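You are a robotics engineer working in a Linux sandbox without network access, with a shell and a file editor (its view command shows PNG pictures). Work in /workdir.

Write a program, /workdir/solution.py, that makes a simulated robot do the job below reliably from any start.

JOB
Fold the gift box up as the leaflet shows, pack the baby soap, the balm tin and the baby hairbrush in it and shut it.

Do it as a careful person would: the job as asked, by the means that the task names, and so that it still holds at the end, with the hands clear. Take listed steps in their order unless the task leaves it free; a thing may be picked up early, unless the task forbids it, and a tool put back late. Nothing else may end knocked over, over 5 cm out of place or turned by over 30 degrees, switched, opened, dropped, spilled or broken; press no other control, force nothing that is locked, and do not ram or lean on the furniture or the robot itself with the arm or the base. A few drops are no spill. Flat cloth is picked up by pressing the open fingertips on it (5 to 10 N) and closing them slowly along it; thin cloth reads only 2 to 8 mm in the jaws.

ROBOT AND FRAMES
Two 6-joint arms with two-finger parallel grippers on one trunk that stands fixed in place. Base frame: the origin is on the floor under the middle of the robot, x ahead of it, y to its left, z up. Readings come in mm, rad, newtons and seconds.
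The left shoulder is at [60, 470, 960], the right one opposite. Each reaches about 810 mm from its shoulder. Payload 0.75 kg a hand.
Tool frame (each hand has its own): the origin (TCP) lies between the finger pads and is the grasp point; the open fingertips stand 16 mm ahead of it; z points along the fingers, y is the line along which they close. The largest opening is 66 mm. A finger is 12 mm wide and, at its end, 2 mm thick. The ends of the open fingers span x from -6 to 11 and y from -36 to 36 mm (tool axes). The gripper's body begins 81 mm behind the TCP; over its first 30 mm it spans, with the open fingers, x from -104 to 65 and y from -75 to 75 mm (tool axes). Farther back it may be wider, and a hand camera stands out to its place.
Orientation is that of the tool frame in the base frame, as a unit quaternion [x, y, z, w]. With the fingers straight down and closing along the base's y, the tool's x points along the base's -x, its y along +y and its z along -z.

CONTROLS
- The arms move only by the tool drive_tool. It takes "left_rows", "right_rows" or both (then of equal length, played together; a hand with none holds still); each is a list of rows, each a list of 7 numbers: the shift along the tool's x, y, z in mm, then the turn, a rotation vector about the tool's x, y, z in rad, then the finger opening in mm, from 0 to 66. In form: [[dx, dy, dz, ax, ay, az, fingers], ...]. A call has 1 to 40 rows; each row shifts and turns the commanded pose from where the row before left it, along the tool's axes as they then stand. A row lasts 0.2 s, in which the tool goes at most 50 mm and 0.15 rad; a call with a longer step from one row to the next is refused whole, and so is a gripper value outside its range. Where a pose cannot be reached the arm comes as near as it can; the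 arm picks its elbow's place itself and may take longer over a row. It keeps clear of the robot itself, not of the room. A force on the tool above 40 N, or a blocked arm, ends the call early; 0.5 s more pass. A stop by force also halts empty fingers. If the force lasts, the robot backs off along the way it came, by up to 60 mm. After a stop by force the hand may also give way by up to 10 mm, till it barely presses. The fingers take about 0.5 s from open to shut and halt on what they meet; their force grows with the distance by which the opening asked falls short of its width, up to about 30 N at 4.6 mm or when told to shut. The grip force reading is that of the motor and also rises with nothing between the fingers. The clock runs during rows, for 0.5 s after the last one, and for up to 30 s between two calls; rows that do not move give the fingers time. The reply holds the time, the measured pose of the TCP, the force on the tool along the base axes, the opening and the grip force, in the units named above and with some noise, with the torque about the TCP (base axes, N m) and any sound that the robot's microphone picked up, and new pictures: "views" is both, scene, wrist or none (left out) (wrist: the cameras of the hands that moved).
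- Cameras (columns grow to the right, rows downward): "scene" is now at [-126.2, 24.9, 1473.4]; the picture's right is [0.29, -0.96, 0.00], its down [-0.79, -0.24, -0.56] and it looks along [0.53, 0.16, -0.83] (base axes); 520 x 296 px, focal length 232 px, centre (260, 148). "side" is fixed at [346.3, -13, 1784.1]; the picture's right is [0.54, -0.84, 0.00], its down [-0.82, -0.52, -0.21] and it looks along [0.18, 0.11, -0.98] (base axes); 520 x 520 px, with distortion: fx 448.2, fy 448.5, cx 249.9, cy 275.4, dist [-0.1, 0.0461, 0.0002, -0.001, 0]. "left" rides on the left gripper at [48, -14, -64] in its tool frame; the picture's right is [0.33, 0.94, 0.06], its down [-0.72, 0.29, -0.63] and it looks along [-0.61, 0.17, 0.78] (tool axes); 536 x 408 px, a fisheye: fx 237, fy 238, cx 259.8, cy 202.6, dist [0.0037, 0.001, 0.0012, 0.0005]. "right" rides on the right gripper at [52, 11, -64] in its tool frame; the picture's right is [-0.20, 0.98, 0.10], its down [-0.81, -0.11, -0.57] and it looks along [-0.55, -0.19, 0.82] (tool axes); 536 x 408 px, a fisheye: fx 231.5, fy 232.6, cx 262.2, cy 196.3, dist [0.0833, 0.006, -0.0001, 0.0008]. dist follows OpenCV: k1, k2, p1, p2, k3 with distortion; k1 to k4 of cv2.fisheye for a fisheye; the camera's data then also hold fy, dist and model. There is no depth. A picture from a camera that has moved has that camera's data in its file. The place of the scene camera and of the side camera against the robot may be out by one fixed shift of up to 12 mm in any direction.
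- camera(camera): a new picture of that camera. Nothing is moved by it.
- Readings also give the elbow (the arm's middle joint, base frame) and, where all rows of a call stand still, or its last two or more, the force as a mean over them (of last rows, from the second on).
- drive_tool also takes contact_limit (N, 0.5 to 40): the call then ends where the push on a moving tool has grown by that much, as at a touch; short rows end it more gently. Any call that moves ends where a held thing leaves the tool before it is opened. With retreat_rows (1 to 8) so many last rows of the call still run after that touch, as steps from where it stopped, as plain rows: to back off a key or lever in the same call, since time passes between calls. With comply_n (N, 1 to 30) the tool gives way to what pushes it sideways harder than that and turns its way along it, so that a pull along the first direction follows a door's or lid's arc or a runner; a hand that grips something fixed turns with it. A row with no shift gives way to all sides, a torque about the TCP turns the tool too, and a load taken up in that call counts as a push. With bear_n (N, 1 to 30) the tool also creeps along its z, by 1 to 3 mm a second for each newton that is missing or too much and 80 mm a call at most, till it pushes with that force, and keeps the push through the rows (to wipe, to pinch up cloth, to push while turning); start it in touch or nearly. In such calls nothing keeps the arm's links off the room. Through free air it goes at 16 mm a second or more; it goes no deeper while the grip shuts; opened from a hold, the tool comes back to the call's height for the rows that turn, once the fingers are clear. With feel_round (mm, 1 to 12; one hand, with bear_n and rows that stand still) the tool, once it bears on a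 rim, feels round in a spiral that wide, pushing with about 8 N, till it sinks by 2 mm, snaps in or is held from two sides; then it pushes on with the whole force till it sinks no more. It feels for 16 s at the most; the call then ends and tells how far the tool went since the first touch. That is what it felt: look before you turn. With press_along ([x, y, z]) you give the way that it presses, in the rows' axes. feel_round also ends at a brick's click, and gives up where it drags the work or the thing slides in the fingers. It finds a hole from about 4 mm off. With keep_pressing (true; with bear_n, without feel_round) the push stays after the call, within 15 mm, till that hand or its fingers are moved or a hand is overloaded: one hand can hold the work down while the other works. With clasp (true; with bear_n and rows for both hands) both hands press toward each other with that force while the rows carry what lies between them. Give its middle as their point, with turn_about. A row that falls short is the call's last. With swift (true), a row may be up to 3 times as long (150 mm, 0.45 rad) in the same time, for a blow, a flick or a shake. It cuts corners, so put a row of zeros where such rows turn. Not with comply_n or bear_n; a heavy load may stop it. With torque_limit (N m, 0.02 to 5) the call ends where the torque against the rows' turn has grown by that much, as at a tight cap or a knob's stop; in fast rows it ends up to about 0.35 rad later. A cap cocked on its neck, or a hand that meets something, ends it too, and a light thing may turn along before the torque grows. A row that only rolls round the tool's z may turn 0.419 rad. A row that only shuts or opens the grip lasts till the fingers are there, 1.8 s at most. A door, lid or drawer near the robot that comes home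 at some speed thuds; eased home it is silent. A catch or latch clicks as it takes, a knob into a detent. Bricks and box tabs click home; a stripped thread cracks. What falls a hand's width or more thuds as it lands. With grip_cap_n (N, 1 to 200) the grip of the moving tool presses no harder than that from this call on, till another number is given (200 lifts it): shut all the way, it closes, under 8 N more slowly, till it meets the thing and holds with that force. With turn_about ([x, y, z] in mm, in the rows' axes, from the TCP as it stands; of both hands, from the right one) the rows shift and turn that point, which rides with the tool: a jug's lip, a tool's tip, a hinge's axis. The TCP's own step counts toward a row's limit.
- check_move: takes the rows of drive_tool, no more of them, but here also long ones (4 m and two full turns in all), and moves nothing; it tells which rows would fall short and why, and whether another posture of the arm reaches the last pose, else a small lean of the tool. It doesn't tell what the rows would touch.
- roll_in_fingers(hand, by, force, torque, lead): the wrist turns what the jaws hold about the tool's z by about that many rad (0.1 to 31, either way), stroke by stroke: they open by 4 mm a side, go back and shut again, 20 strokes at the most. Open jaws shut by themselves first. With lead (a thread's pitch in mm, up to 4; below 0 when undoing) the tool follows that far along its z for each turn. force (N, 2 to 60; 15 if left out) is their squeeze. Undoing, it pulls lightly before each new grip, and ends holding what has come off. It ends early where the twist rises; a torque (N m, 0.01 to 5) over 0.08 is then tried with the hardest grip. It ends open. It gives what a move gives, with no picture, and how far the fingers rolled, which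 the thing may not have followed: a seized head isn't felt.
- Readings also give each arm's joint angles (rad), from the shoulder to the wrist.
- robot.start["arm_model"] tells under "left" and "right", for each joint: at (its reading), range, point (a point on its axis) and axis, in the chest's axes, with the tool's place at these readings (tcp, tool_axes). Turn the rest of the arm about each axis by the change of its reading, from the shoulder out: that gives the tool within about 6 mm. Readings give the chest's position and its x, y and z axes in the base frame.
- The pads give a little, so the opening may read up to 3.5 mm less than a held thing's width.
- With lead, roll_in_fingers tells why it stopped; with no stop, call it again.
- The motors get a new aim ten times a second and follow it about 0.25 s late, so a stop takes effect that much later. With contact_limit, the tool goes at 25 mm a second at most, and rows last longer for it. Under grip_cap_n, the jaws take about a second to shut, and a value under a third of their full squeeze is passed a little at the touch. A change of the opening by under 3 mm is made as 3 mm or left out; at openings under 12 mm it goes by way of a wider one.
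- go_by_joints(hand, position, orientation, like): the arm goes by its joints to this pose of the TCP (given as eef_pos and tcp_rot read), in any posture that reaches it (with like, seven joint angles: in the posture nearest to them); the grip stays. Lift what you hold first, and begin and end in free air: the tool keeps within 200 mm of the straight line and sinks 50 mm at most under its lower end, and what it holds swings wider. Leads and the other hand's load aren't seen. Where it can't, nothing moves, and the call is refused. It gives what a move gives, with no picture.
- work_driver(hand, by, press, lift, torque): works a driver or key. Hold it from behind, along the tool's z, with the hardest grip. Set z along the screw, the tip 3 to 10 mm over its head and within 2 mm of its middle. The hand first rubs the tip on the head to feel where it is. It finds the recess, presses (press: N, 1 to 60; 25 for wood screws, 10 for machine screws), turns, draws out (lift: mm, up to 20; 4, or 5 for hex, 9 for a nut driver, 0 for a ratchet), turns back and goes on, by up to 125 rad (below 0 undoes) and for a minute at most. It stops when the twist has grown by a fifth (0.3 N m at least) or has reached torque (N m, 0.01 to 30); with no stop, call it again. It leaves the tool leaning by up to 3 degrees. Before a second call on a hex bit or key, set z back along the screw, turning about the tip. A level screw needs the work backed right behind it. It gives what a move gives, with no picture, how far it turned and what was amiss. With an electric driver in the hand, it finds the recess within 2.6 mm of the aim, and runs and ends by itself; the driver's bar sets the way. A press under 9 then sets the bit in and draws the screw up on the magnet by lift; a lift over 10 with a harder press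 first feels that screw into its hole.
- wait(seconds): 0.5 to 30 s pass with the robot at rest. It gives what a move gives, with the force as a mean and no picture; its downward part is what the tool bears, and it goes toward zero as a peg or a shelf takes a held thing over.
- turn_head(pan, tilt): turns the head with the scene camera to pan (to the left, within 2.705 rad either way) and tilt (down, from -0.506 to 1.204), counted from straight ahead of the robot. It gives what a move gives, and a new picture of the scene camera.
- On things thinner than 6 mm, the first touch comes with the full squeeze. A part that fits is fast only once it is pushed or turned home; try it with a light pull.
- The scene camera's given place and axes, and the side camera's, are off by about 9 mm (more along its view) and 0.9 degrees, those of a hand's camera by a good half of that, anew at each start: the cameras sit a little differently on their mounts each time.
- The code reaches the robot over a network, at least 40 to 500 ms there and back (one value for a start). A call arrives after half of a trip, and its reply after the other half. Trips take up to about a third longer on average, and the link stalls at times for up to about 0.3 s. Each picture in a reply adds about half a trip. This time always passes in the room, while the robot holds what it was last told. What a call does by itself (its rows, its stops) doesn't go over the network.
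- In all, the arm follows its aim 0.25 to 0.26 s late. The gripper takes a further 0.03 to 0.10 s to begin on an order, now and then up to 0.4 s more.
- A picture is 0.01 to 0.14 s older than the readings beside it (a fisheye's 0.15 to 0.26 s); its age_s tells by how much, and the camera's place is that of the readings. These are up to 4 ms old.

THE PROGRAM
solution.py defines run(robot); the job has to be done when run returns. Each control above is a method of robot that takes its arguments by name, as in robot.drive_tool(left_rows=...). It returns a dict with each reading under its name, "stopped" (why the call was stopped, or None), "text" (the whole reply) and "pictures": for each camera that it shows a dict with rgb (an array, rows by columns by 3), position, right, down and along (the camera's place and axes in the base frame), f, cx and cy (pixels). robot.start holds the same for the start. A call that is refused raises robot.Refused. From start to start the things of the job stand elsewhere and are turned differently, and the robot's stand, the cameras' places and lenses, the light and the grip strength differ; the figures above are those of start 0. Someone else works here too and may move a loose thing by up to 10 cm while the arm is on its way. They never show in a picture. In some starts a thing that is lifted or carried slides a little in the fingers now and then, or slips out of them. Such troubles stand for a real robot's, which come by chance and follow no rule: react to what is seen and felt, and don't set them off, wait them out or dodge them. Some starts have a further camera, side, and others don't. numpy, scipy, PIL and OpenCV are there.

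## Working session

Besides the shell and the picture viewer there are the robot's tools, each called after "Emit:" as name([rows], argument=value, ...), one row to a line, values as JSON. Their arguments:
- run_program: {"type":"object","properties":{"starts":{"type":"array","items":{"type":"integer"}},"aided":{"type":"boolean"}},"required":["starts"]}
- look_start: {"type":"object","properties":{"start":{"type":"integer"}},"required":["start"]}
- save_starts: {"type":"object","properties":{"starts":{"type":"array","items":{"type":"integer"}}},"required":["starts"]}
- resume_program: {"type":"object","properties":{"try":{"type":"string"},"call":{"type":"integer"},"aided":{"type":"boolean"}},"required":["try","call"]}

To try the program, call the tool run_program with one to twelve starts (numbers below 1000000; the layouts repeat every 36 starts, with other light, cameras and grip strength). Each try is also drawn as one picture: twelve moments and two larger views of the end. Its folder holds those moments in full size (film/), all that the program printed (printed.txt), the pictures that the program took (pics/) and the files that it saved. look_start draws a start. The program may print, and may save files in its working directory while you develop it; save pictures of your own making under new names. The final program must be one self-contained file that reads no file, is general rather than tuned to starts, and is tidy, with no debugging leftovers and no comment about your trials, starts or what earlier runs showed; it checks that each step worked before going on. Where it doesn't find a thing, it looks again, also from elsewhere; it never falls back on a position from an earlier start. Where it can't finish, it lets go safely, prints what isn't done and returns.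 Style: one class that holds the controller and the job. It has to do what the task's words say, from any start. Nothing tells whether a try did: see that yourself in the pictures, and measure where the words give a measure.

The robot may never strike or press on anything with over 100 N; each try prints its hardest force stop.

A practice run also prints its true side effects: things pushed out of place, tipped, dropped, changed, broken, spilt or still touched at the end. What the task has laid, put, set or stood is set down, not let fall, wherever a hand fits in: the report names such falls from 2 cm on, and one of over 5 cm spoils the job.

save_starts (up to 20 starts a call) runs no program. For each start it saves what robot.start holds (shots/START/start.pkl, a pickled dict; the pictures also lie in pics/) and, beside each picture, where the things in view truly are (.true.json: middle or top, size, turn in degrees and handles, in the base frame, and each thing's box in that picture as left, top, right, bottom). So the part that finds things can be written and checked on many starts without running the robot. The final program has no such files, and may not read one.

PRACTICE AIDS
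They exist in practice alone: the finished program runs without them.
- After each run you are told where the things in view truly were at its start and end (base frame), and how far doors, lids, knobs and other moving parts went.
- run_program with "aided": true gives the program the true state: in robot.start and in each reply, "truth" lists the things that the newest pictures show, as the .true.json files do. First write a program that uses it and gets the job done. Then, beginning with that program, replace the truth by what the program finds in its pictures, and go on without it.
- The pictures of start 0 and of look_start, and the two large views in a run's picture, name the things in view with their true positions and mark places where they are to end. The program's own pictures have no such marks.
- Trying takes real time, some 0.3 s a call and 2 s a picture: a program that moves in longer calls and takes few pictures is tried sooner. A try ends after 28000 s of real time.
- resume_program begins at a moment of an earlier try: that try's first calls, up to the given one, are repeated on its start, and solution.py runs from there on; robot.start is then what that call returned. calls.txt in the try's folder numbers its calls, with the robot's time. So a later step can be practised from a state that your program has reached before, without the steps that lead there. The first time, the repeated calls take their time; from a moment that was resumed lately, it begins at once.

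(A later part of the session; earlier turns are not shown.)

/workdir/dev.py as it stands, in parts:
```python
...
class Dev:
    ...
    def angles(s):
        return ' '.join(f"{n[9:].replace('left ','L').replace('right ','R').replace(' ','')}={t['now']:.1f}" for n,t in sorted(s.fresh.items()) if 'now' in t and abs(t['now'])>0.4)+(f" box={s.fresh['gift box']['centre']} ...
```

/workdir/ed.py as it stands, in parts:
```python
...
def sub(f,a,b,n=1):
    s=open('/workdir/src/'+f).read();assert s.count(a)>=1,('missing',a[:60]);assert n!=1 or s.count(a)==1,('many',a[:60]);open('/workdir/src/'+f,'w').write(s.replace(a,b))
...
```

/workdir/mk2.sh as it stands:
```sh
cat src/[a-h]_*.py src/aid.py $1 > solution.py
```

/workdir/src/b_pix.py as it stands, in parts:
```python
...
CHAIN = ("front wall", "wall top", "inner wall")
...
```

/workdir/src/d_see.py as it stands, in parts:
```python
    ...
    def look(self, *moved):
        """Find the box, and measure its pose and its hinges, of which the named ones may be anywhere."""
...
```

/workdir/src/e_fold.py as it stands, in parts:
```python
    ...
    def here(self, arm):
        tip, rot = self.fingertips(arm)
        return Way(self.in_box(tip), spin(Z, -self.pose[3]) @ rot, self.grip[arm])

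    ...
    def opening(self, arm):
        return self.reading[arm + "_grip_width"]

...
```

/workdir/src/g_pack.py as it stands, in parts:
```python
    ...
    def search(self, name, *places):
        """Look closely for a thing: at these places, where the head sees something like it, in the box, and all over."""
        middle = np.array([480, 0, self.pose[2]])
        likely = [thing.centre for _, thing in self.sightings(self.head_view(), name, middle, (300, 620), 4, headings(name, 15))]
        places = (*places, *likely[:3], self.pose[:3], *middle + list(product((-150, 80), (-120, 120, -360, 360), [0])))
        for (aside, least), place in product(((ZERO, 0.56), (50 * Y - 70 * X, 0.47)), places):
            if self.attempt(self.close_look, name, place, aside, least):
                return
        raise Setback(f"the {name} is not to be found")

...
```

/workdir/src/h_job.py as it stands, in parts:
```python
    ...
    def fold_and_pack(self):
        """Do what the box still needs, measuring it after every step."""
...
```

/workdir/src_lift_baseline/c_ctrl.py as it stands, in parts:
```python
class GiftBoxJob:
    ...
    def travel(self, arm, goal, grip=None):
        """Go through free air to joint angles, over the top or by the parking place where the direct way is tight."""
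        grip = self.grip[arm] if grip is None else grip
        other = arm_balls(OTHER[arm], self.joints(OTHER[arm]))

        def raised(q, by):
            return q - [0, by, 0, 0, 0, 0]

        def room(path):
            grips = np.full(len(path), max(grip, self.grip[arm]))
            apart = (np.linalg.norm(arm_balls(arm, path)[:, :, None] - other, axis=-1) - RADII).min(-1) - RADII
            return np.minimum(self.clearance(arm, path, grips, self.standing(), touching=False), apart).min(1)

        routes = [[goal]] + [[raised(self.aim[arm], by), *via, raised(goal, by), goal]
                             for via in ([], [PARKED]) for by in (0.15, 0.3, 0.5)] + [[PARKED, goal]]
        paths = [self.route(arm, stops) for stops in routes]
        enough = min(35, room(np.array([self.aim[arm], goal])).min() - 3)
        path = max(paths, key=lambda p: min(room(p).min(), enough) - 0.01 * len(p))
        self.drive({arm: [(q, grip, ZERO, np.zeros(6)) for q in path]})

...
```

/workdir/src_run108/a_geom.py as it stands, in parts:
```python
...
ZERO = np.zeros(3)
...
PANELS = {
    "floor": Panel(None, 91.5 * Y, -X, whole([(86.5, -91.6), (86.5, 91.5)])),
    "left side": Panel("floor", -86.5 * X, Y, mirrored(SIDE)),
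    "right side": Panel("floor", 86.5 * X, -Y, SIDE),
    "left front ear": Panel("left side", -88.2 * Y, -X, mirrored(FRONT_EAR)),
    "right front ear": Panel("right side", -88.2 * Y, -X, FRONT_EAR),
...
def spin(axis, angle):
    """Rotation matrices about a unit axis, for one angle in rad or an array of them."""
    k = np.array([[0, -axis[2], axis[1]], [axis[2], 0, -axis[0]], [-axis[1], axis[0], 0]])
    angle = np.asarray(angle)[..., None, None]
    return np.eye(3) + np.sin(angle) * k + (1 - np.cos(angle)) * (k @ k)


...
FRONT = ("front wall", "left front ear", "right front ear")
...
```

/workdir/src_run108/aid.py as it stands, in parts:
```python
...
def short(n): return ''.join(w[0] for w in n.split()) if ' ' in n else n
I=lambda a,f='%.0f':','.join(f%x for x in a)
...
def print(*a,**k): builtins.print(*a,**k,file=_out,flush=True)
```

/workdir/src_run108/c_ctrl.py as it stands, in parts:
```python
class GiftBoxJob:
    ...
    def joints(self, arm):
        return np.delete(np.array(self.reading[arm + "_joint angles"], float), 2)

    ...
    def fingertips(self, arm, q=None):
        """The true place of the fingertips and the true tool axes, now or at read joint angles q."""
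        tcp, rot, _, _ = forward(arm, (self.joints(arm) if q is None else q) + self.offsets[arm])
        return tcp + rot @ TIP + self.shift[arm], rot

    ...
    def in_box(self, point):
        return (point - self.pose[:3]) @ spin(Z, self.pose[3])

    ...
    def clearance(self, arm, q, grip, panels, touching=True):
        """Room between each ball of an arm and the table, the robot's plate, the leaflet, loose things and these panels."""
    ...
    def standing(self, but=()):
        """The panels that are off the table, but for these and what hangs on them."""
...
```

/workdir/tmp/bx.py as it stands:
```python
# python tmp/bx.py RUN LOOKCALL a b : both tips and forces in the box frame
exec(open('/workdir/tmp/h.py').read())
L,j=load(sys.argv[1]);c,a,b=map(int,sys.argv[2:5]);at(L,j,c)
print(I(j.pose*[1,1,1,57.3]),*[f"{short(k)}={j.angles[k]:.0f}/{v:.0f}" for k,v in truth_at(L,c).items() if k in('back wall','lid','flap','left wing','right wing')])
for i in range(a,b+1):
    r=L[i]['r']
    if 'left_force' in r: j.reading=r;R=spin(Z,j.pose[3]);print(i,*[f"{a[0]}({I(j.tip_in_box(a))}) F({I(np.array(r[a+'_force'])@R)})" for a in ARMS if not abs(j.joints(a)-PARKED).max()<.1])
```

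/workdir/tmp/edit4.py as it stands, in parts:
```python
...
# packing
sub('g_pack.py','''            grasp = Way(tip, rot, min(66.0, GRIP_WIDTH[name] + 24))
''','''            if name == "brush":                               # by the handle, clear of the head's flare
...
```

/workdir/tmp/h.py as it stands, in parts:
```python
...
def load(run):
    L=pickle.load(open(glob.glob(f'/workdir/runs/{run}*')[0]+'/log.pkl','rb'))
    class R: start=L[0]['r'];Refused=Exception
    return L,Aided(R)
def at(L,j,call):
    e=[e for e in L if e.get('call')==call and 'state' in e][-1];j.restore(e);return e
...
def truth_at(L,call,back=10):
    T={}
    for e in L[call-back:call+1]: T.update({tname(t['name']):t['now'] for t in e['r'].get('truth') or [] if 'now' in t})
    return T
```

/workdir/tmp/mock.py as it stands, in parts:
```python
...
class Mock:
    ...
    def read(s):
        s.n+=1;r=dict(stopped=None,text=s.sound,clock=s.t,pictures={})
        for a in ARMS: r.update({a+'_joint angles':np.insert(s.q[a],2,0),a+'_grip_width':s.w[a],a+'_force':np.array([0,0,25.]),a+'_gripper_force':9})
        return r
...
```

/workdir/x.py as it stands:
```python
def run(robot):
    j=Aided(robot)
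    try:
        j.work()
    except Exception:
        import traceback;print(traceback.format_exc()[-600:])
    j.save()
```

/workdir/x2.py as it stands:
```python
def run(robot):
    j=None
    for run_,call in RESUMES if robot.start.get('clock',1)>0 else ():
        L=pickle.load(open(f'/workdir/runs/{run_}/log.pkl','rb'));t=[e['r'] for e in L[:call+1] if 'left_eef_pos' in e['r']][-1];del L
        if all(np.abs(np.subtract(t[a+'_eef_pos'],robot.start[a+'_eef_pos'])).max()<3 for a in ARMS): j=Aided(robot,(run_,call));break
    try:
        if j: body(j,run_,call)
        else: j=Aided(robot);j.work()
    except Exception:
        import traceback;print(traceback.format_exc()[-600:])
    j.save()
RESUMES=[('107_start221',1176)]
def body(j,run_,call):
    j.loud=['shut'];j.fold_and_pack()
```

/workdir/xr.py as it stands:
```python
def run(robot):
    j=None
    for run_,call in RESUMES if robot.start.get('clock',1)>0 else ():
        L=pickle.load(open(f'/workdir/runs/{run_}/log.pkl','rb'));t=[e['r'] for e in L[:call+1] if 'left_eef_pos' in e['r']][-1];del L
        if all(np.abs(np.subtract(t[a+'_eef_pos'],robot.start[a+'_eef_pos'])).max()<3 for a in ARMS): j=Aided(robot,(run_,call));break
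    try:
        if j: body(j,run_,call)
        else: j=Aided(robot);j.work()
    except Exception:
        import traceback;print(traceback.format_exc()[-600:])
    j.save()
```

```bash
cd /workdir && export OMP_NUM_THREADS=1; python tmp/bx.py 108_start231 1138 1139 1160 | cut -c1-120; cat > tmp/c24.py <<'E'
exec(open('/workdir/tmp/h.py').read())
L,j=load('108_start231')
for i in range(1125,1170):
    for t in L[i]['r'].get('truth') or []:
        if t['name'] in('gift box','balm tin'): print(i,t['name'],t['centre'],t.get('yaw'))
E
python tmp/c24.py; grep -hE 'look d\((-?[0-9]{2,},|-?[0-9]+,-?[2-9][0-9]+,)' runs/10[278]_*/out.txt | grep -E 'd\((-?[2-9][0-9],|-?[0-9]+,-?[2-9][0-9],)' | cut -c1-100
```

```text
410,36,740,8 bw=32/34 lid=2/-1 lw=94/92 flap=67/66 rw=100/96
1139 l(26,25,113) F(0,-0,1)
1140 l(26,25,113) F(0,0,1)
1142
1143 r(-139,-294,71) F(-2,0,1)
1144 r(-139,-294,71) F(-1,-0,1)
1146 r(-161,-291,67) F(1,1,-1)
1147 r(-162,-292,39) F(0,-0,2)
1148 r(-163,-294,11) F(-2,-1,1)
1149 r(-161,-293,10) F(-2,-1,-0)
1150 r(-161,-293,10) F(-1,0,-0)
1151 r(-160,-293,84) F(0,-1,-1)
1152 r(29,44,85) F(-3,-3,0)
1153 r(33,44,84) F(-4,-3,-0)
1154 r(35,44,27) F(0,0,0)
1155 r(33,51,21) F(-2,-0,6)
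1156 r(34,50,21) F(-1,2,4)
1157 r(33,49,101) F(0,0,-1)
1158
1159
1125 gift box [404.0, 33.0, 739.0] 7.0
1125 balm tin [279.0, -275.0, 748.0] 7.0
1126 gift box [404.0, 33.0, 739.0] 7.0
1126 balm tin [279.0, -275.0, 748.0] 7.0
1127 gift box [404.0, 33.0, 739.0] 7.0
1127 balm tin [279.0, -275.0, 748.0] 7.0
1128 gift box [404.0, 33.0, 739.0] 7.0
1128 balm tin [279.0, -275.0, 748.0] 7.0
1129 gift box [404.0, 33.0, 739.0] 7.0
1129 balm tin [279.0, -275.0, 748.0] 7.0
1130 gift box [404.0, 33.0, 739.0] 7.0
1130 balm tin [279.0, -275.0, 748.0] 7.0
1131 gift box [404.0, 33.0, 739.0] 7.0
1131 balm tin [279.0, -275.0, 748.0] 7.0
1132 gift box [404.0, 33.0, 739.0] 7.0
1132 balm tin [279.0, -275.0, 748.0] 7.0
1133 gift box [404.0, 33.0, 739.0] 7.0
1133 balm tin [279.0, -275.0, 748.0] 7.0
1134 gift box [404.0, 33.0, 739.0] 7.0
1134 balm tin [279.0, -275.0, 748.0] 7.0
1135 gift box [404.0, 33.0, 739.0] 7.0
1135 balm tin [279.0, -275.0, 748.0] 7.0
1136 gift box [404.0, 33.0, 739.0] 7.0
1136 balm tin [279.0, -275.0, 748.0] 7.0
1137 gift box [404.0, 33.0, 739.0] 7.0
1137 balm tin [279.0, -275.0, 748.0] 7.0
1138 gift box [404.0, 33.0, 739.0] 7.0
1138 balm tin [279.0, -275.0, 748.0] 7.0
1139 gift box [404.0, 33.0, 739.0] 7.0
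1139 balm tin [279.0, -275.0, 748.0] 7.0
1140 gift box [404.0, 33.0, 739.0] 7.0
1140 balm tin [279.0, -275.0, 748.0] 7.0
1141 gift box [404.0, 33.0, 739.0] 7.0
1141 balm tin [279.0, -275.0, 748.0] 7.0
1142 gift box [404.0, 33.0, 739.0] 7.0
1142 balm tin [279.0, -275.0, 748.0] 7.0
1143 gift box [404.0, 33.0, 739.0] 7.0
1143 balm tin [279.0, -275.0, 748.0] 7.0
1144 gift box [404.0, 33.0, 739.0] 7.0
1144 balm tin [279.0, -275.0, 748.0] 7.0
1145 gift box [404.0, 33.0, 739.0] 7.0
1145 balm tin [279.0, -275.0, 748.0] 7.0
1146 gift box [404.0, 33.0, 739.0] 7.0
1146 balm tin [279.0, -275.0, 748.0] 7.0
1147 gift box [404.0, 33.0, 739.0] 7.0
1147 balm tin [279.0, -275.0, 748.0] 7.0
1148 gift box [404.0, 33.0, 739.0] 7.0
1148 balm tin [279.0, -275.0, 748.0] 7.0
1149 gift box [404.0, 33.0, 739.0] 7.0
1149 balm tin [279.0, -276.0, 748.0] 7.0
1150 gift box [404.0, 33.0, 739.0] 7.0
1150 balm tin [279.0, -275.0, 748.0] 7.0
1151 gift box [404.0, 33.0, 739.0] 7.0
1151 balm tin [280.0, -275.0, 822.0] 7.0
1152 gift box [401.0, 85.0, 739.0] 14.0
1152 balm tin [430.0, 81.0, 824.0] -101.0
1153 gift box [401.0, 85.0, 739.0] 14.0
1153 balm tin [435.0, 82.0, 824.0] -101.0
1154 gift box [401.0, 85.0, 739.0] 14.0
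1154 balm tin [436.0, 83.0, 766.0] -101.0
1155 gift box [401.0, 85.0, 739.0] 14.0
1155 balm tin [434.0, 89.0, 760.0] -101.0
1156 gift box [402.0, 84.0, 739.0] 14.0
1156 balm tin [432.0, 88.0, 751.0] -101.0
1157 gift box [402.0, 84.0, 739.0] 14.0
1157 balm tin [432.0, 88.0, 751.0] -101.0
1158 gift box [402.0, 84.0, 739.0] 14.0
1158 balm tin [432.0, 88.0, 751.0] -101.0
1159 gift box [402.0, 84.0, 739.0] 14.0
1159 balm tin [432.0, 88.0, 751.0] -101.0
1160 gift box [402.0, 84.0, 739.0] 14.0
1160 balm tin [432.0, 88.0, 751.0] -101.0
1161 gift box [402.0, 84.0, 739.0] 14.0
1161 balm tin [432.0, 88.0, 751.0] -101.0
1162 gift box [402.0, 84.0, 739.0] 14.0
1162 balm tin [432.0, 88.0, 751.0] -101.0
1163 gift box [402.0, 84.0, 739.0] 14.0
1163 balm tin [432.0, 88.0, 751.0] -101.0
1164 gift box [402.0, 84.0, 739.0] 14.0
1164 balm tin [432.0, 88.0, 751.0] -101.0
1165 gift box [402.0, 84.0, 739.0] 14.0
1165 balm tin [432.0, 88.0, 751.0] -101.0
1166 gift box [402.0, 84.0, 739.0] 14.0
1166 balm tin [432.0, 88.0, 751.0] -101.0
1167 gift box [402.0, 84.0, 739.0] 14.0
1167 balm tin [432.0, 88.0, 751.0] -101.0
1168 gift box [402.0, 84.0, 739.0] 14.0
1168 balm tin [432.0, 88.0, 751.0] -101.0
1169 gift box [402.0, 84.0, 739.0] 14.0
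1169 balm tin [432.0, 88.0, 751.0] -101.0
1306 look d(-73,121,0,26) ls=81/89 rs=0/84 lfe=93/90 rfe=110/-59 lbe=93/158 rbe=89/100 fw=50/89 wt=2
1318 look d(31,21,-0,-88) ls=85/89 rs=90/84 lfe=96/90 rfe=110/-59 lbe=93/158 rbe=89/100 fw=45/89 wt=
360 look d(-53,28,0,-6) rs=82/85 rfe=-21/-12 rbe=-15/-12
978 look d(34,-35,0,23) rs=95/91 rw=3
337 look d(13,40,0,13) rs=83 rfe=1/-2
1157 pack the tin 2 right: 1166 look d(-3,52,-0,7) bw=31/34 lid=3/-1 rw=100/96
1194 back wall 17 right: 1204 look d(3,35,-0,-0) floor=0 fw=90/40 wt=90/55 iw=90/62 bw=23/27 lid=4/-
1339 back wall 6 right: 1349 look d(-2,23,-0,-1) floor=0 rfe=90/87 iw=90/50 bw=33/38 lid=8/1 lw=94
```

```bash
cd /workdir && sed -n '251,$p' src/c_ctrl.py; cat > tmp/c24.py <<'E'
exec(open('/workdir/tmp/h.py').read())
L,j=load('108_start231');at(L,j,1138)
print(L[1152]['r']['text'][:330]);print([L[i]['r']['clock'] for i in (1150,1151,1152,1153)])
j.reading=L[1151]['r'];a=j.joints('right');j.reading=L[1152]['r'];b=j.joints('right');print(a,b)
Q=np.linspace(a,b,11);j.things={}
for q,c in zip(Q,j.clearance('right',Q,50,j.standing(),False)): print(I(j.in_box(j.fingertips('right',q)[0])),'%.0f'%c.min(),c.argmin())
E
export OMP_NUM_THREADS=1; python tmp/c24.py; grep -n "^1152\|^ *1152" runs/108_start231/calls.txt | cut -c1-200
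```

```text
    def route(self, arm, stops):
        path, last = [], self.aim[arm]
        for q in stops:
            tcp, rot, _, _ = forward(arm, np.linspace(last, q, 11))
            fastest = max(np.linalg.norm(np.diff(tcp, axis=0), axis=1).max() / 40,
                          np.linalg.norm(rotvec(np.swapaxes(rot[:-1], 1, 2) @ rot[1:]), axis=1).max() / 0.135)
            path += list(np.linspace(last, q, int(max(10 * fastest, abs(q - last).max() / 0.2)) + 2)[1:])
            last = q

    def travel(self, arm, goal, grip=None):
        """Go through free air to joint angles, over the top or by the parking place where the direct way is tight."""
        grip = self.grip[arm] if grip is None else grip
        other = arm_balls(OTHER[arm], self.joints(OTHER[arm]))

        def raised(q, by):
            return q - [0, by, 0, 0, 0, 0]

        def room(path):
            grips = np.full(len(path), max(grip, self.grip[arm]))
            apart = (np.linalg.norm(arm_balls(arm, path)[:, :, None] - other, axis=-1) - RADII).min(-1) - RADII
            return np.minimum(self.clearance(arm, path, grips, self.standing(), touching=False), apart).min(1)

        routes = [[goal]] + [[raised(self.aim[arm], by), *via, raised(goal, by), goal]
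                             for via in ([], [PARKED]) for by in (0.15, 0.3, 0.5)] + [[PARKED, goal]]
        paths = [self.route(arm, stops) for stops in routes]
        enough = min(18 if self.carrying else 35, room(np.array([self.aim[arm], goal])).min() - 3)
        path = max(paths, key=lambda p: min(room(p).min(), enough) - 0.01 * len(p))
        self.drive({arm: [(q, grip, ZERO, np.zeros(6)) for q in path]}, grip_cap_n=GENTLE if self.carrying else FIRM)

    def reach(self, arm, way):
        way = self.in_room(way)
        self.forget_lag(arm, np.r_[18:24])
        self.travel(arm, self.solve(arm, way.tip, way.rot), way.grip)
        self.settle(arm, within=6)

    def parked(self, arm):
        return abs(self.aim[arm] - PARKED).max() < 0.05

    def park(self, arm):
        if not self.parked(arm):
            self.travel(arm, PARKED)

    def park_both(self):
        for arm in sorted(ARMS, key=lambda arm: -self.fingertips(arm)[0][2]):
            self.park(arm)
clock: 2743.6
left_eef_pos: [259.0, 415.3, 1082.6]
left_tcp_rot: [0.126, 0.991, -0.012, 0.052]
left_force: [0.6, -0.1, 0.7]
left_mean force: [1.3, -0.65, 0.95]
left_wrist_torque: [-0.02, -0.06, 0.04]
left_grip_width: 66.0
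left_gripper_force: 0.0
left_joint angles: [0.258, -0.572, 0.0, 2.019, 0.01, 1.588, 0.005]
left_elbow: [-48.
[2737.1, 2739.3, 2743.6, 2744.8]
[ 0.54  0.4   1.93  0.22  1.34 -2.27] [0.95 0.95 0.88 0.1  0.86 0.17]
-160,-293,84 75 1
-128,-269,76 72 0
-98,-241,71 66 0
-71,-211,67 63 0
-46,-179,64 62 0
-25,-145,63 52 0
-7,-109,64 23 1
8,-71,67 20 0
19,-33,71 40 0
26,5,77 48 0
29,44,85 52 0
1152:1152 2743.6 s drive_tool
```

```bash
cd /workdir && cat > tmp/ed1.py <<'E'
import sys;sys.path.insert(0,'/workdir')
from ed import *
sub('c_ctrl.py','''min(18 if self.carrying else 35, room''','''min(35, room''')
sub('g_pack.py','''((ZERO, 0.56), (50 * Y - 70 * X, 0.47))''','''((ZERO, 0.56), (50 * Y - 70 * X, 0.47), (20 * X - 60 * Y, 0.42))''')
E
python tmp/ed1.py; cat xr.py > x2.py; cat >> x2.py <<'E'
RESUMES=[('107_start221',1176)]
def body(j,run_,call):
    j.loud=['shut'];j.last_step=('shut the lid',j.tries['shut the lid']+2);j.fold_and_pack()
E
sh mk2.sh x2.py
```

```text
(no output)
```

Emit:
resume_program(try="107_start221", call=1176, aided=true)

```text
start 221: the program ran to its end; ended at 3219 s after 84 calls; force stops 0; side effects: none; picture: runs/110_start221/film.png
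truly, at the start (base frame, mm): gift box middle [298.0, 101.0, 736.0], turned 25.0 degrees; baby soap middle [567.0, -121.0, 745.0], turned 147.0 degrees; gift box inside top [297.0, 102.0, 737.0], turned 25.0 degrees; balm tin middle [562.0, -212.0, 745.0], turned -131.0 degrees; baby hairbrush middle [603.0, 46.0, 744.0], turned 82.0 degrees; gift box right side middle [399.0, 148.0, 736.0], turned to 0.0 degrees (shut 90.0, open 0.0); gift box back wall middle [249.0, 206.0, 736.0], turned to -0.0 degrees (shut 90.0, open 0.0); gift box right back ear middle [349.0, 252.0, 736.0], turned to 0.0 degrees (shut 90.0, open 0.0); gift box inner wall middle [371.0, -55.0, 736.0], turned to 0.0 degrees (shut 90.0, open 0.0); gift box wall top middle [359.0, -30.0, 736.0], turned to -0.0 degrees (shut 90.0, open 0.0); gift box left front ear middle [247.0, -53.0, 736.0], turned to -0.0 degrees (shut 90.0, open 0.0); gift box front wall middle [347.0, -5.0, 736.0], turned to -0.0 degrees (shut 90.0, open 0.0); gift box left side middle [197.0, 53.0, 736.0], turned to 0.0 degrees (shut 90.0, open 0.0); gift box right front ear middle [448.0, 41.0, 736.0], turned to -0.0 degrees (shut 90.0, open 0.0); gift box left back ear middle [148.0, 158.0, 736.0], turned to 0.0 degrees (shut 90.0, open 0.0); gift box lid middle [202.0, 306.0, 736.0], turned to 0.0 degrees (shut 90.0, open 0.0)
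truly, at the end (base frame, mm): gift box middle [487.0, -56.0, 736.0], turned 28.0 degrees; baby soap middle [484.0, -4.0, 748.0], turned -150.0 degrees; gift box inside top [487.0, -55.0, 737.0], turned 28.0 degrees; balm tin middle [447.0, -65.0, 748.0], turned 48.0 degrees; baby hairbrush middle [506.0, -93.0, 748.0], turned 24.0 degrees; gift box lid middle [484.0, -50.0, 782.0], turned to 94.6 degrees (shut 90.0, open 0.0); gift box left back ear middle [394.0, -6.0, 761.0], turned to 89.6 degrees (shut 90.0, open 0.0); gift box back wall middle [444.0, 26.0, 761.0], turned to 87.6 degrees (shut 90.0, open 0.0); gift box left lid wing middle [414.0, -90.0, 762.0], turned to 94.6 degrees (shut 90.0, open 0.0); gift box left side middle [411.0, -97.0, 761.0], turned to 89.6 degrees (shut 90.0, open 0.0); gift box right back ear middle [498.0, 50.0, 761.0], turned to 89.6 degrees (shut 90.0, open 0.0); gift box right lid wing middle [556.0, -15.0, 763.0], turned to 95.8 degrees (shut 90.0, open 0.0); gift box right side middle [564.0, -15.0, 761.0], turned to 89.6 degrees (shut 90.0, open 0.0); gift box wall top middle [529.0, -134.0, 785.0], turned to 88.5 degrees (shut 90.0, open 0.0); gift box lid flap middle [525.0, -127.0, 758.0], turned to 85.1 degrees (shut 90.0, open 0.0); gift box inner wall middle [527.0, -131.0, 761.0], turned to 90.7 degrees (shut 90.0, open 0.0)
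truly, parts that move: gift box right side turns from 90 (shut) to 0 (open) degrees: 0 at the start, 0 to 89.6 on the way, 89.6 at the end; gift box back wall turns from 90 (shut) to 0 (open) degrees: -0 at the start, -0 to 90.5 on the way, 87.6 at the end; gift box right back ear turns from 90 (shut) to 0 (open) degrees: 0 at the start, 0 to 90.5 on the way, 89.6 at the end; gift box inner wall turns from 90 (shut) to 0 (open) degrees: 0 at the start, 0 to 90.7 on the way, 90.7 at the end; gift box wall top turns from 90 (shut) to 0 (open) degrees: -0 at the start, -0 to 88.7 on the way, 88.5 at the end; gift box left front ear turns from 90 (shut) to 0 (open) degrees: -0 at the start, -0 to 90.1 on the way, 89.6 at the end; gift box front wall turns from 90 (shut) to 0 (open) degrees: -0 at the start, -0 to 90.5 on the way, 89.4 at the end; gift box left side turns from 90 (shut) to 0 (open) degrees: 0 at the start, 0 to 89.6 on the way, 89.6 at the end
```

```bash
cd /workdir && cut -c1-150 runs/110_*/out.txt | head -70
```

```text
   1180 r:(0,-89,62) m(0,-1,3) F(-0,-1,-0) w0 bw=50 lid=44 rs=89
   1184 r:(-2,-88,52) m(-2,0,-1) F(-4,0,9) w0 bw=50 rs=89
   1187 r:(-2,-87,51) m(-2,1,-0) F(-3,-0,16) w0 bw=50 rs=89
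   1190 r:(-2,-86,51) m(-2,2,-1) F(0,-2,11) w0 bw=50 rs=89
   1194 l:(1,199,45) m(1,-0,1) F(1,-1,1) w66 bw=50 lid=44 rs=89
   1197 l:(3,123,54) m(3,0,0) F(-0,3,-0) w66 bw=79 rs=89
   1200 r:(-1,-86,80) m(0,-0,3) F(4,-0,-1) w0 bw=79 flap=65
   1203 r:(-0,-109,24) m(-0,1,2) F(-4,2,1) w0 bw=79 rs=89
   1206 r:(-1,-98,23) m(-1,0,1) F(3,-2,-1) w0 bw=79 rs=89
   1209 l:(3,115,53) m(3,1,0) F(-1,4,2) w66 bw=81 lid=51 rs=89
   1212 l:(2,106,51) m(2,-1,-0) F(-1,3,2) w66 bw=88 lid=56 flap=65 rs=89
   1215 l:(-0,87,56) m(-0,1,-0) F(-1,4,1) w66 bw=90 lid=60 flap=65 rs=89
   1218 l:(-0,71,58) m(-0,0,0) F(-1,4,1) w66 bw=90 lid=67 flap=65 rs=89
   1221 l:(-1,65,56) m(-1,1,-1) F(-1,5,1) w66 bw=90 lid=70 flap=65 rs=89
   1224 l:(-0,62,57) m(-0,-2,-0) F(0,-1,2) w66 bw=90 lid=70 flap=65 rs=89
   1227 r:(-1,-110,69) m(-1,4,2) F(0,-0,0) w0 bw=90 lid=70 flap=65 rs=89
   1232 r:(-1,-76,55) m(-1,2,-1) F(1,-3,1) w0 bw=89 lid=71 flap=111 rs=89
   1235 l:(-0,59,57) m(-0,-1,13) F(-2,14,21) w66 bw=90 lid=70 flap=111 rs=89
   1238 r:(-0,-160,92) m(-0,-1,0) F(-0,-0,-1) w0 bw=87 lid=90 flap=89 rs=89
   1241 l:(-0,61,35) m(-0,2,-1) F(-1,4,16) w66 bw=90 lid=92 flap=88
   1244 l:(-1,70,46) m(-1,-0,1) F(2,-4,-2) w66 bw=88 lid=95 flap=85
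   1247 l:(-1,71,116) m(0,0,1) F(0,-0,-2) w66 bw=88 lid=95 flap=85
1247 shut the lid 4 left: 1260 look bw=90/88 lid=96/95 flap=60/85
end 1260 cpu 16
```

```bash
cd /workdir && cat xr.py > x2.py; cat >> x2.py <<'E'
RESUMES=[('108_start251',768),('108_start251',819)]
def body(j,run_,call):
    j.last_step=('fold the right wing',1)
    if call==819: j.look('floor','wall top')
    j.fold_and_pack()
E
sh mk2.sh x2.py
```

```text
(no output)
```

Emit:
resume_program(try="108_start251", call=768, aided=true)

```text
start 251: the program ran to its end; ended at 2066 s after 92 calls; force stops 0; side effects: none; picture: runs/111_start251/film.png
truly, at the start (base frame, mm): gift box middle [371.0, 126.0, 745.0], turned 4.0 degrees; baby soap middle [466.0, -284.0, 754.0], turned 80.0 degrees; gift box inside top [371.0, 128.0, 746.0], turned 4.0 degrees; balm tin middle [319.0, -122.0, 754.0], turned -130.0 degrees; baby hairbrush middle [633.0, -150.0, 753.0], turned -95.0 degrees; gift box left side middle [260.0, 119.0, 745.0], turned to 0.0 degrees (shut 90.0, open 0.0); gift box inner wall middle [382.0, -45.0, 745.0], turned to 0.0 degrees (shut 90.0, open 0.0); gift box left front ear middle [268.0, 2.0, 745.0], turned to -0.0 degrees (shut 90.0, open 0.0); gift box wall top middle [380.0, -18.0, 745.0], turned to -0.0 degrees (shut 90.0, open 0.0); gift box left back ear middle [253.0, 235.0, 745.0], turned to 0.0 degrees (shut 90.0, open 0.0); gift box front wall middle [378.0, 10.0, 745.0], turned to -0.0 degrees (shut 90.0, open 0.0); gift box back wall middle [363.0, 242.0, 745.0], turned to -0.0 degrees (shut 90.0, open 0.0); gift box right front ear middle [489.0, 16.0, 745.0], turned to -0.0 degrees (shut 90.0, open 0.0); gift box right side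 middle [482.0, 134.0, 745.0], turned to 0.0 degrees (shut 90.0, open 0.0); gift box left lid wing middle [255.0, 350.0, 745.0], turned to 0.0 degrees (shut 90.0, open 0.0); gift box right back ear middle [474.0, 249.0, 745.0], turned to 0.0 degrees (shut 90.0, open 0.0)
truly, at the end (base frame, mm): gift box middle [413.0, 49.0, 800.0], turned -1.0 degrees; baby soap middle [466.0, -284.0, 754.0], turned 80.0 degrees; gift box inside top [413.0, 51.0, 800.0], turned -1.0 degrees; balm tin middle [381.0, -372.0, 754.0], turned -40.0 degrees; baby hairbrush middle [633.0, -150.0, 753.0], turned -95.0 degrees; gift box right lid wing middle [518.0, 259.0, 745.0], turned to 0.1 degrees (shut 90.0, open 0.0); gift box right back ear middle [473.0, 132.0, 766.0], turned to 90.9 degrees (shut 90.0, open 0.0); gift box right side middle [499.0, 62.0, 820.0], turned to 91.5 degrees (shut 90.0, open 0.0); gift box lid middle [417.0, 257.0, 745.0], turned to -0.6 degrees (shut 90.0, open 0.0); gift box back wall middle [415.0, 147.0, 745.0], turned to 37.6 degrees (shut 90.0, open 0.0); gift box wall top middle [413.0, 8.0, 893.0], turned to 88.5 degrees (shut 90.0, open 0.0); gift box right front ear middle [469.0, -8.0, 872.0], turned to 89.6 degrees (shut 90.0, open 0.0); gift box left back ear middle [356.0, 132.0, 768.0], turned to 96.7 degrees (shut 90.0, open 0.0); gift box lid flap middle [419.0, 364.0, 745.0], turned to 0.1 degrees (shut 90.0, open 0.0); gift box inner wall middle [412.0, -4.0, 871.0], turned to 90.7 degrees (shut 90.0, open 0.0); gift box front wall middle [412.0, -10.0, 875.0], turned to 89.4 degrees (shut 90.0, open 0.0)
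truly, parts that move: gift box left side turns from 90 (shut) to 0 (open) degrees: 0 at the start, 0 to 160.6 on the way, 91.2 at the end; gift box inner wall turns from 90 (shut) to 0 (open) degrees: 0 at the start, 0 to 109.4 on the way, 90.7 at the end; gift box left front ear turns from 90 (shut) to 0 (open) degrees: -0 at the start, -77.1 to 171.2 on the way, 89.6 at the end; gift box wall top turns from 90 (shut) to 0 (open) degrees: -0 at the start, -0.5 to 98.1 on the way, 88.5 at the end; gift box left back ear turns from 90 (shut) to 0 (open) degrees: 0 at the start, -77.1 to 172 on the way, 96.7 at the end; gift box front wall turns from 90 (shut) to 0 (open) degrees: -0 at the start, -0.1 to 91.3 on the way, 89.4 at the end; gift box back wall turns from 90 (shut) to 0 (open) degrees: -0 at the start, -0 to 90.5 on the way, 37.6 at the end; gift box right front ear turns from 90 (shut) to 0 (open) degrees: -0 at the start, -77.9 to 165.6 on the way, 89.6 at the end
```

Emit:
resume_program(try="108_start251", call=819, aided=true)

```text
start 251: the program ran to its end; ended at 2614 s after 236 calls; force stops 0; side effects: none; picture: runs/112_start251/film.png
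truly, at the start (base frame, mm): gift box middle [371.0, 126.0, 745.0], turned 4.0 degrees; baby soap middle [466.0, -284.0, 754.0], turned 80.0 degrees; gift box inside top [371.0, 128.0, 746.0], turned 4.0 degrees; balm tin middle [319.0, -122.0, 754.0], turned -130.0 degrees; baby hairbrush middle [633.0, -150.0, 753.0], turned -95.0 degrees; gift box left side middle [260.0, 119.0, 745.0], turned to 0.0 degrees (shut 90.0, open 0.0); gift box inner wall middle [382.0, -45.0, 745.0], turned to 0.0 degrees (shut 90.0, open 0.0); gift box left front ear middle [268.0, 2.0, 745.0], turned to -0.0 degrees (shut 90.0, open 0.0); gift box wall top middle [380.0, -18.0, 745.0], turned to -0.0 degrees (shut 90.0, open 0.0); gift box left back ear middle [253.0, 235.0, 745.0], turned to 0.0 degrees (shut 90.0, open 0.0); gift box front wall middle [378.0, 10.0, 745.0], turned to -0.0 degrees (shut 90.0, open 0.0); gift box back wall middle [363.0, 242.0, 745.0], turned to -0.0 degrees (shut 90.0, open 0.0); gift box right front ear middle [489.0, 16.0, 745.0], turned to -0.0 degrees (shut 90.0, open 0.0); gift box right side middle [482.0, 134.0, 745.0], turned to 0.0 degrees (shut 90.0, open 0.0); gift box left lid wing middle [255.0, 350.0, 745.0], turned to 0.0 degrees (shut 90.0, open 0.0); gift box right back ear middle [474.0, 249.0, 745.0], turned to 0.0 degrees (shut 90.0, open 0.0)
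truly, at the end (base frame, mm): gift box middle [448.0, 71.0, 797.0], turned 11.0 degrees; baby soap middle [466.0, -284.0, 754.0], turned 80.0 degrees; gift box inside top [448.0, 73.0, 797.0], turned 11.0 degrees; balm tin middle [381.0, -372.0, 754.0], turned -40.0 degrees; baby hairbrush middle [633.0, -150.0, 753.0], turned -95.0 degrees; gift box right lid wing middle [506.0, 301.0, 745.0], turned to 1.1 degrees (shut 90.0, open 0.0); gift box right back ear middle [489.0, 167.0, 767.0], turned to 90.7 degrees (shut 90.0, open 0.0); gift box right side middle [530.0, 102.0, 817.0], turned to 91.5 degrees (shut 90.0, open 0.0); gift box lid middle [407.0, 278.0, 745.0], turned to -0.0 degrees (shut 90.0, open 0.0); gift box back wall middle [429.0, 169.0, 745.0], turned to 34.6 degrees (shut 90.0, open 0.0); gift box wall top middle [457.0, 27.0, 888.0], turned to 90.2 degrees (shut 90.0, open 0.0); gift box left back ear middle [374.0, 145.0, 766.0], turned to 88.9 degrees (shut 90.0, open 0.0); gift box lid flap middle [387.0, 383.0, 745.0], turned to 0.1 degrees (shut 90.0, open 0.0); gift box front wall middle [460.0, 11.0, 869.0], turned to 89.4 degrees (shut 90.0, open 0.0); gift box left side middle [361.0, 68.0, 817.0], turned to 91.5 degrees (shut 90.0, open 0.0); gift box left lid wing middle [307.0, 262.0, 745.0], turned to 0.3 degrees (shut 90.0, open 0.0)
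truly, parts that move: gift box left side turns from 90 (shut) to 0 (open) degrees: 0 at the start, 0 to 92.1 on the way, 91.5 at the end; gift box inner wall turns from 90 (shut) to 0 (open) degrees: 0 at the start, 0 to 110.7 on the way, 89 at the end; gift box left front ear turns from 90 (shut) to 0 (open) degrees: -0 at the start, -0 to 125 on the way, 94.6 at the end; gift box wall top turns from 90 (shut) to 0 (open) degrees: -0 at the start, -0 to 90.2 on the way, 90.2 at the end; gift box left back ear turns from 90 (shut) to 0 (open) degrees: 0 at the start, 0 to 89.2 on the way, 88.9 at the end; gift box front wall turns from 90 (shut) to 0 (open) degrees: -0 at the start, -0 to 90.9 on the way, 89.4 at the end; gift box back wall turns from 90 (shut) to 0 (open) degrees: -0 at the start, -0 to 87 on the way, 34.6 at the end; gift box right front ear turns from 90 (shut) to 0 (open) degrees: -0 at the start, -0 to 89.5 on the way, 89.4 at the end
```

```bash
cd /workdir; for r in 111 112; do echo == $r; grep -v '^  File\|^    ' runs/${r}_*/out.txt | cut -c1-170 | head -40; done
```

```text
== 111
783 left back ear 12 left: 793 look d(-6,-4,-0,-2) ls=90 lbe=98
830 back wall 4 right: 840 look floor=38
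851 right wing 1 left: 860 look floor=38 rw=2
if j: body(j,run_,call)
SystemError: halt

end 860 cpu 17
== 112
828 look floor=37 ls=87 fw=55/53 wt=53/51 iw=74/60
834 lower the tray 3 left: 843 look floor=0 ls=92/90 wt=50 iw=74/60 bw=34 lw=3/0
859 roll the inner wall in 8 right: Setback: the card jams
874 look d(6,7,-0,3) rs=93/91 fw=52 wt=59/50 iw=50/62
891 roll the inner wall in 8 right: Setback: the card jams
906 look d(3,5,-0,1) rs=95/92 fw=52 wt=57/44 iw=47/62
922 roll the inner wall in 9 right: Setback: the card jams
937 look d(5,5,-0,2) rs=96/92 fw=53 wt=58/51 iw=50/62
   ! 956 row 3 (right hand): the held thing left the tool
   ! 960 row 3 (right hand): the held thing left the tool
987 roll the inner wall in 10 right: 998 look d(5,-3,-0,3) fw=91 wt=88/71 iw=90/108 lw=4/0
   ! 1006 heard: click, click
1008 press the tabs home 0 right: 1018 look rs=97/92 fw=91/89 wt=85/90 lw=3/0
1028 tip the tray up 3 left: 1037 look d(1,4,-0,0) floor=35 ls=90 rs=90 wt=90 lw=3/0
1046 right wing 0 left: 1055 look lw=3/0 rw=3/1
if j: body(j,run_,call)
SystemError: halt

end 1055 cpu 191
```

```bash
cd /workdir && sh mk2.sh x.py; grep -h -A2 "roll the inner" runs/107_start228/out.txt runs/107_start239/out.txt | cut -c1-130; grep -n "^TUCK_PATH" -A3 src/a_geom.py; cat > tmp/c25.py <<'E'
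exec(open('/workdir/tmp/h.py').read())
L,j=load('112');B=819
for c,a,b in ((843,851,859),(937,946,962)):
    at(L,j,c);print({short(k):round(v) for k,v in truth_at(L,c-B).items() if 'front' in k or 'side' in k or k in CHAIN},I([j.angles[k] for k in FRONT]))
    for i in range(a,b+1):
        r=L[i-B]['r']
        if 'left_force' in r: j.reading=r;R=spin(Z,j.pose[3]);h=j.here('right');ac=h.rot[:,1]*np.sign(h.rot[1,1]);print(i,I(h.tip+ac*j.opening('right')/2-PANELS['front wall'].hinge),f"F({I(np.array(r['right_force'])@R)}) w{j.opening('right'):.0f}",end=' | ')
    print()
E
export OMP_NUM_THREADS=1; python tmp/c25.py
```

```text
797 roll the inner wall in 5 right: 807 look fw=90 wt=90/77 iw=90/102
   ! 811 heard: click, click
818 press the tabs home 0 right: 827 look fw=90
--
1123 roll the inner wall in 0 left: Setback: out of reach
1134 look fw=89 flap=32/38
1146 press the tabs home 2 right: 1155 look d(-10,0,-0,-5) floor=31/36 ls=119/89 rs=104/89 fw=90 flap=32/38
--
647 roll the inner wall in 9 right: Setback: the card jams
661 look fw=55/52 wt=23/35 iw=33/24
   ! 681 row 4 (right hand): the held thing left the tool
710 roll the inner wall in 9 right: 720 look ls=94/89 lfe=90 rfe=90 lbe=91/94 fw=89 wt=86/77 iw=90/102
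   ! 723 heard: click, click
730 press the tabs home 0 right: 739 look ls=94/89 lbe=89/94 fw=89
267:TUCK_PATH = [(4, 66, 30, 44, 6, -3), (12, 64, 30, 44, 7, -6), (19, 58, 30, 44, 4, -7), (26, 49, 28, 44, 2, -6),
268-             (33, 38, 20, 39, 0, -4), (36, 25, 10, 39, 0, -3), (33, 14, 2, 35, 0, -3), (30, 4, -3, 32, 0, -3),
269-             (29, 3, -3, 30, 0, -1)]
270-# How far from its edge the lid is pushed, by its slope. Once its crease has given, only a low push takes the back wall along.
{'ls': 90, 'lfe': 88, 'iw': 60, 'fw': 52, 'wt': 51, 'rs': 91} 52,90,90
851 34,-19,55 F(-2,-1,-0) w44 | 852 35,-11,61 F(-2,-1,1) w44 | 853 36,-5,62 F(-2,-2,0) w44 | 854 20,19,59 F(-1,-4,2) w44 | 855 22,20,55 F(-2,-2,1) w44 | 856 35,15,53 F(-4,-2,4) w44 | 857 45,15,52 F(-5,-2,6) w44 | 858 49,24,50 F(-7,-6,14) w42 | 859 50,36,49 F(-10,-11,23) w42 | 
{'rs': 92, 'ls': 92, 'iw': 62, 'fw': 52, 'wt': 51} 53,90,90
946 -37,-22,53 F(-1,-2,1) w44 | 947 -35,-19,54 F(-2,-1,-0) w44 | 948 -37,-12,56 F(-2,-1,1) w44 | 949 -35,-5,58 F(-2,-1,0) w44 | 950 -52,23,58 F(-1,-2,1) w44 | 951 -48,20,52 F(-2,-2,2) w44 | 952 -42,22,50 F(-4,-2,6) w44 | 953 -30,20,51 F(-4,0,6) w45 | 954 -23,22,49 F(-10,-7,14) w41 | 955 -21,33,33 F(1,2,6) w40 | 956 -37,27,6 F(1,2,-1) w35 | 957 -37,29,7 F(0,2,0) w35 | 958 -38,29,3 F(-4,-2,5) w32 | 959 -36,29,4 F(-5,-5,4) w31 | 960 -34,15,3 F(-1,-1,2) w17 | 961 -33,17,6 F(-2,-5,0) w19 | 962 -32,13,6 F(2,3,1) w14 | 
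```

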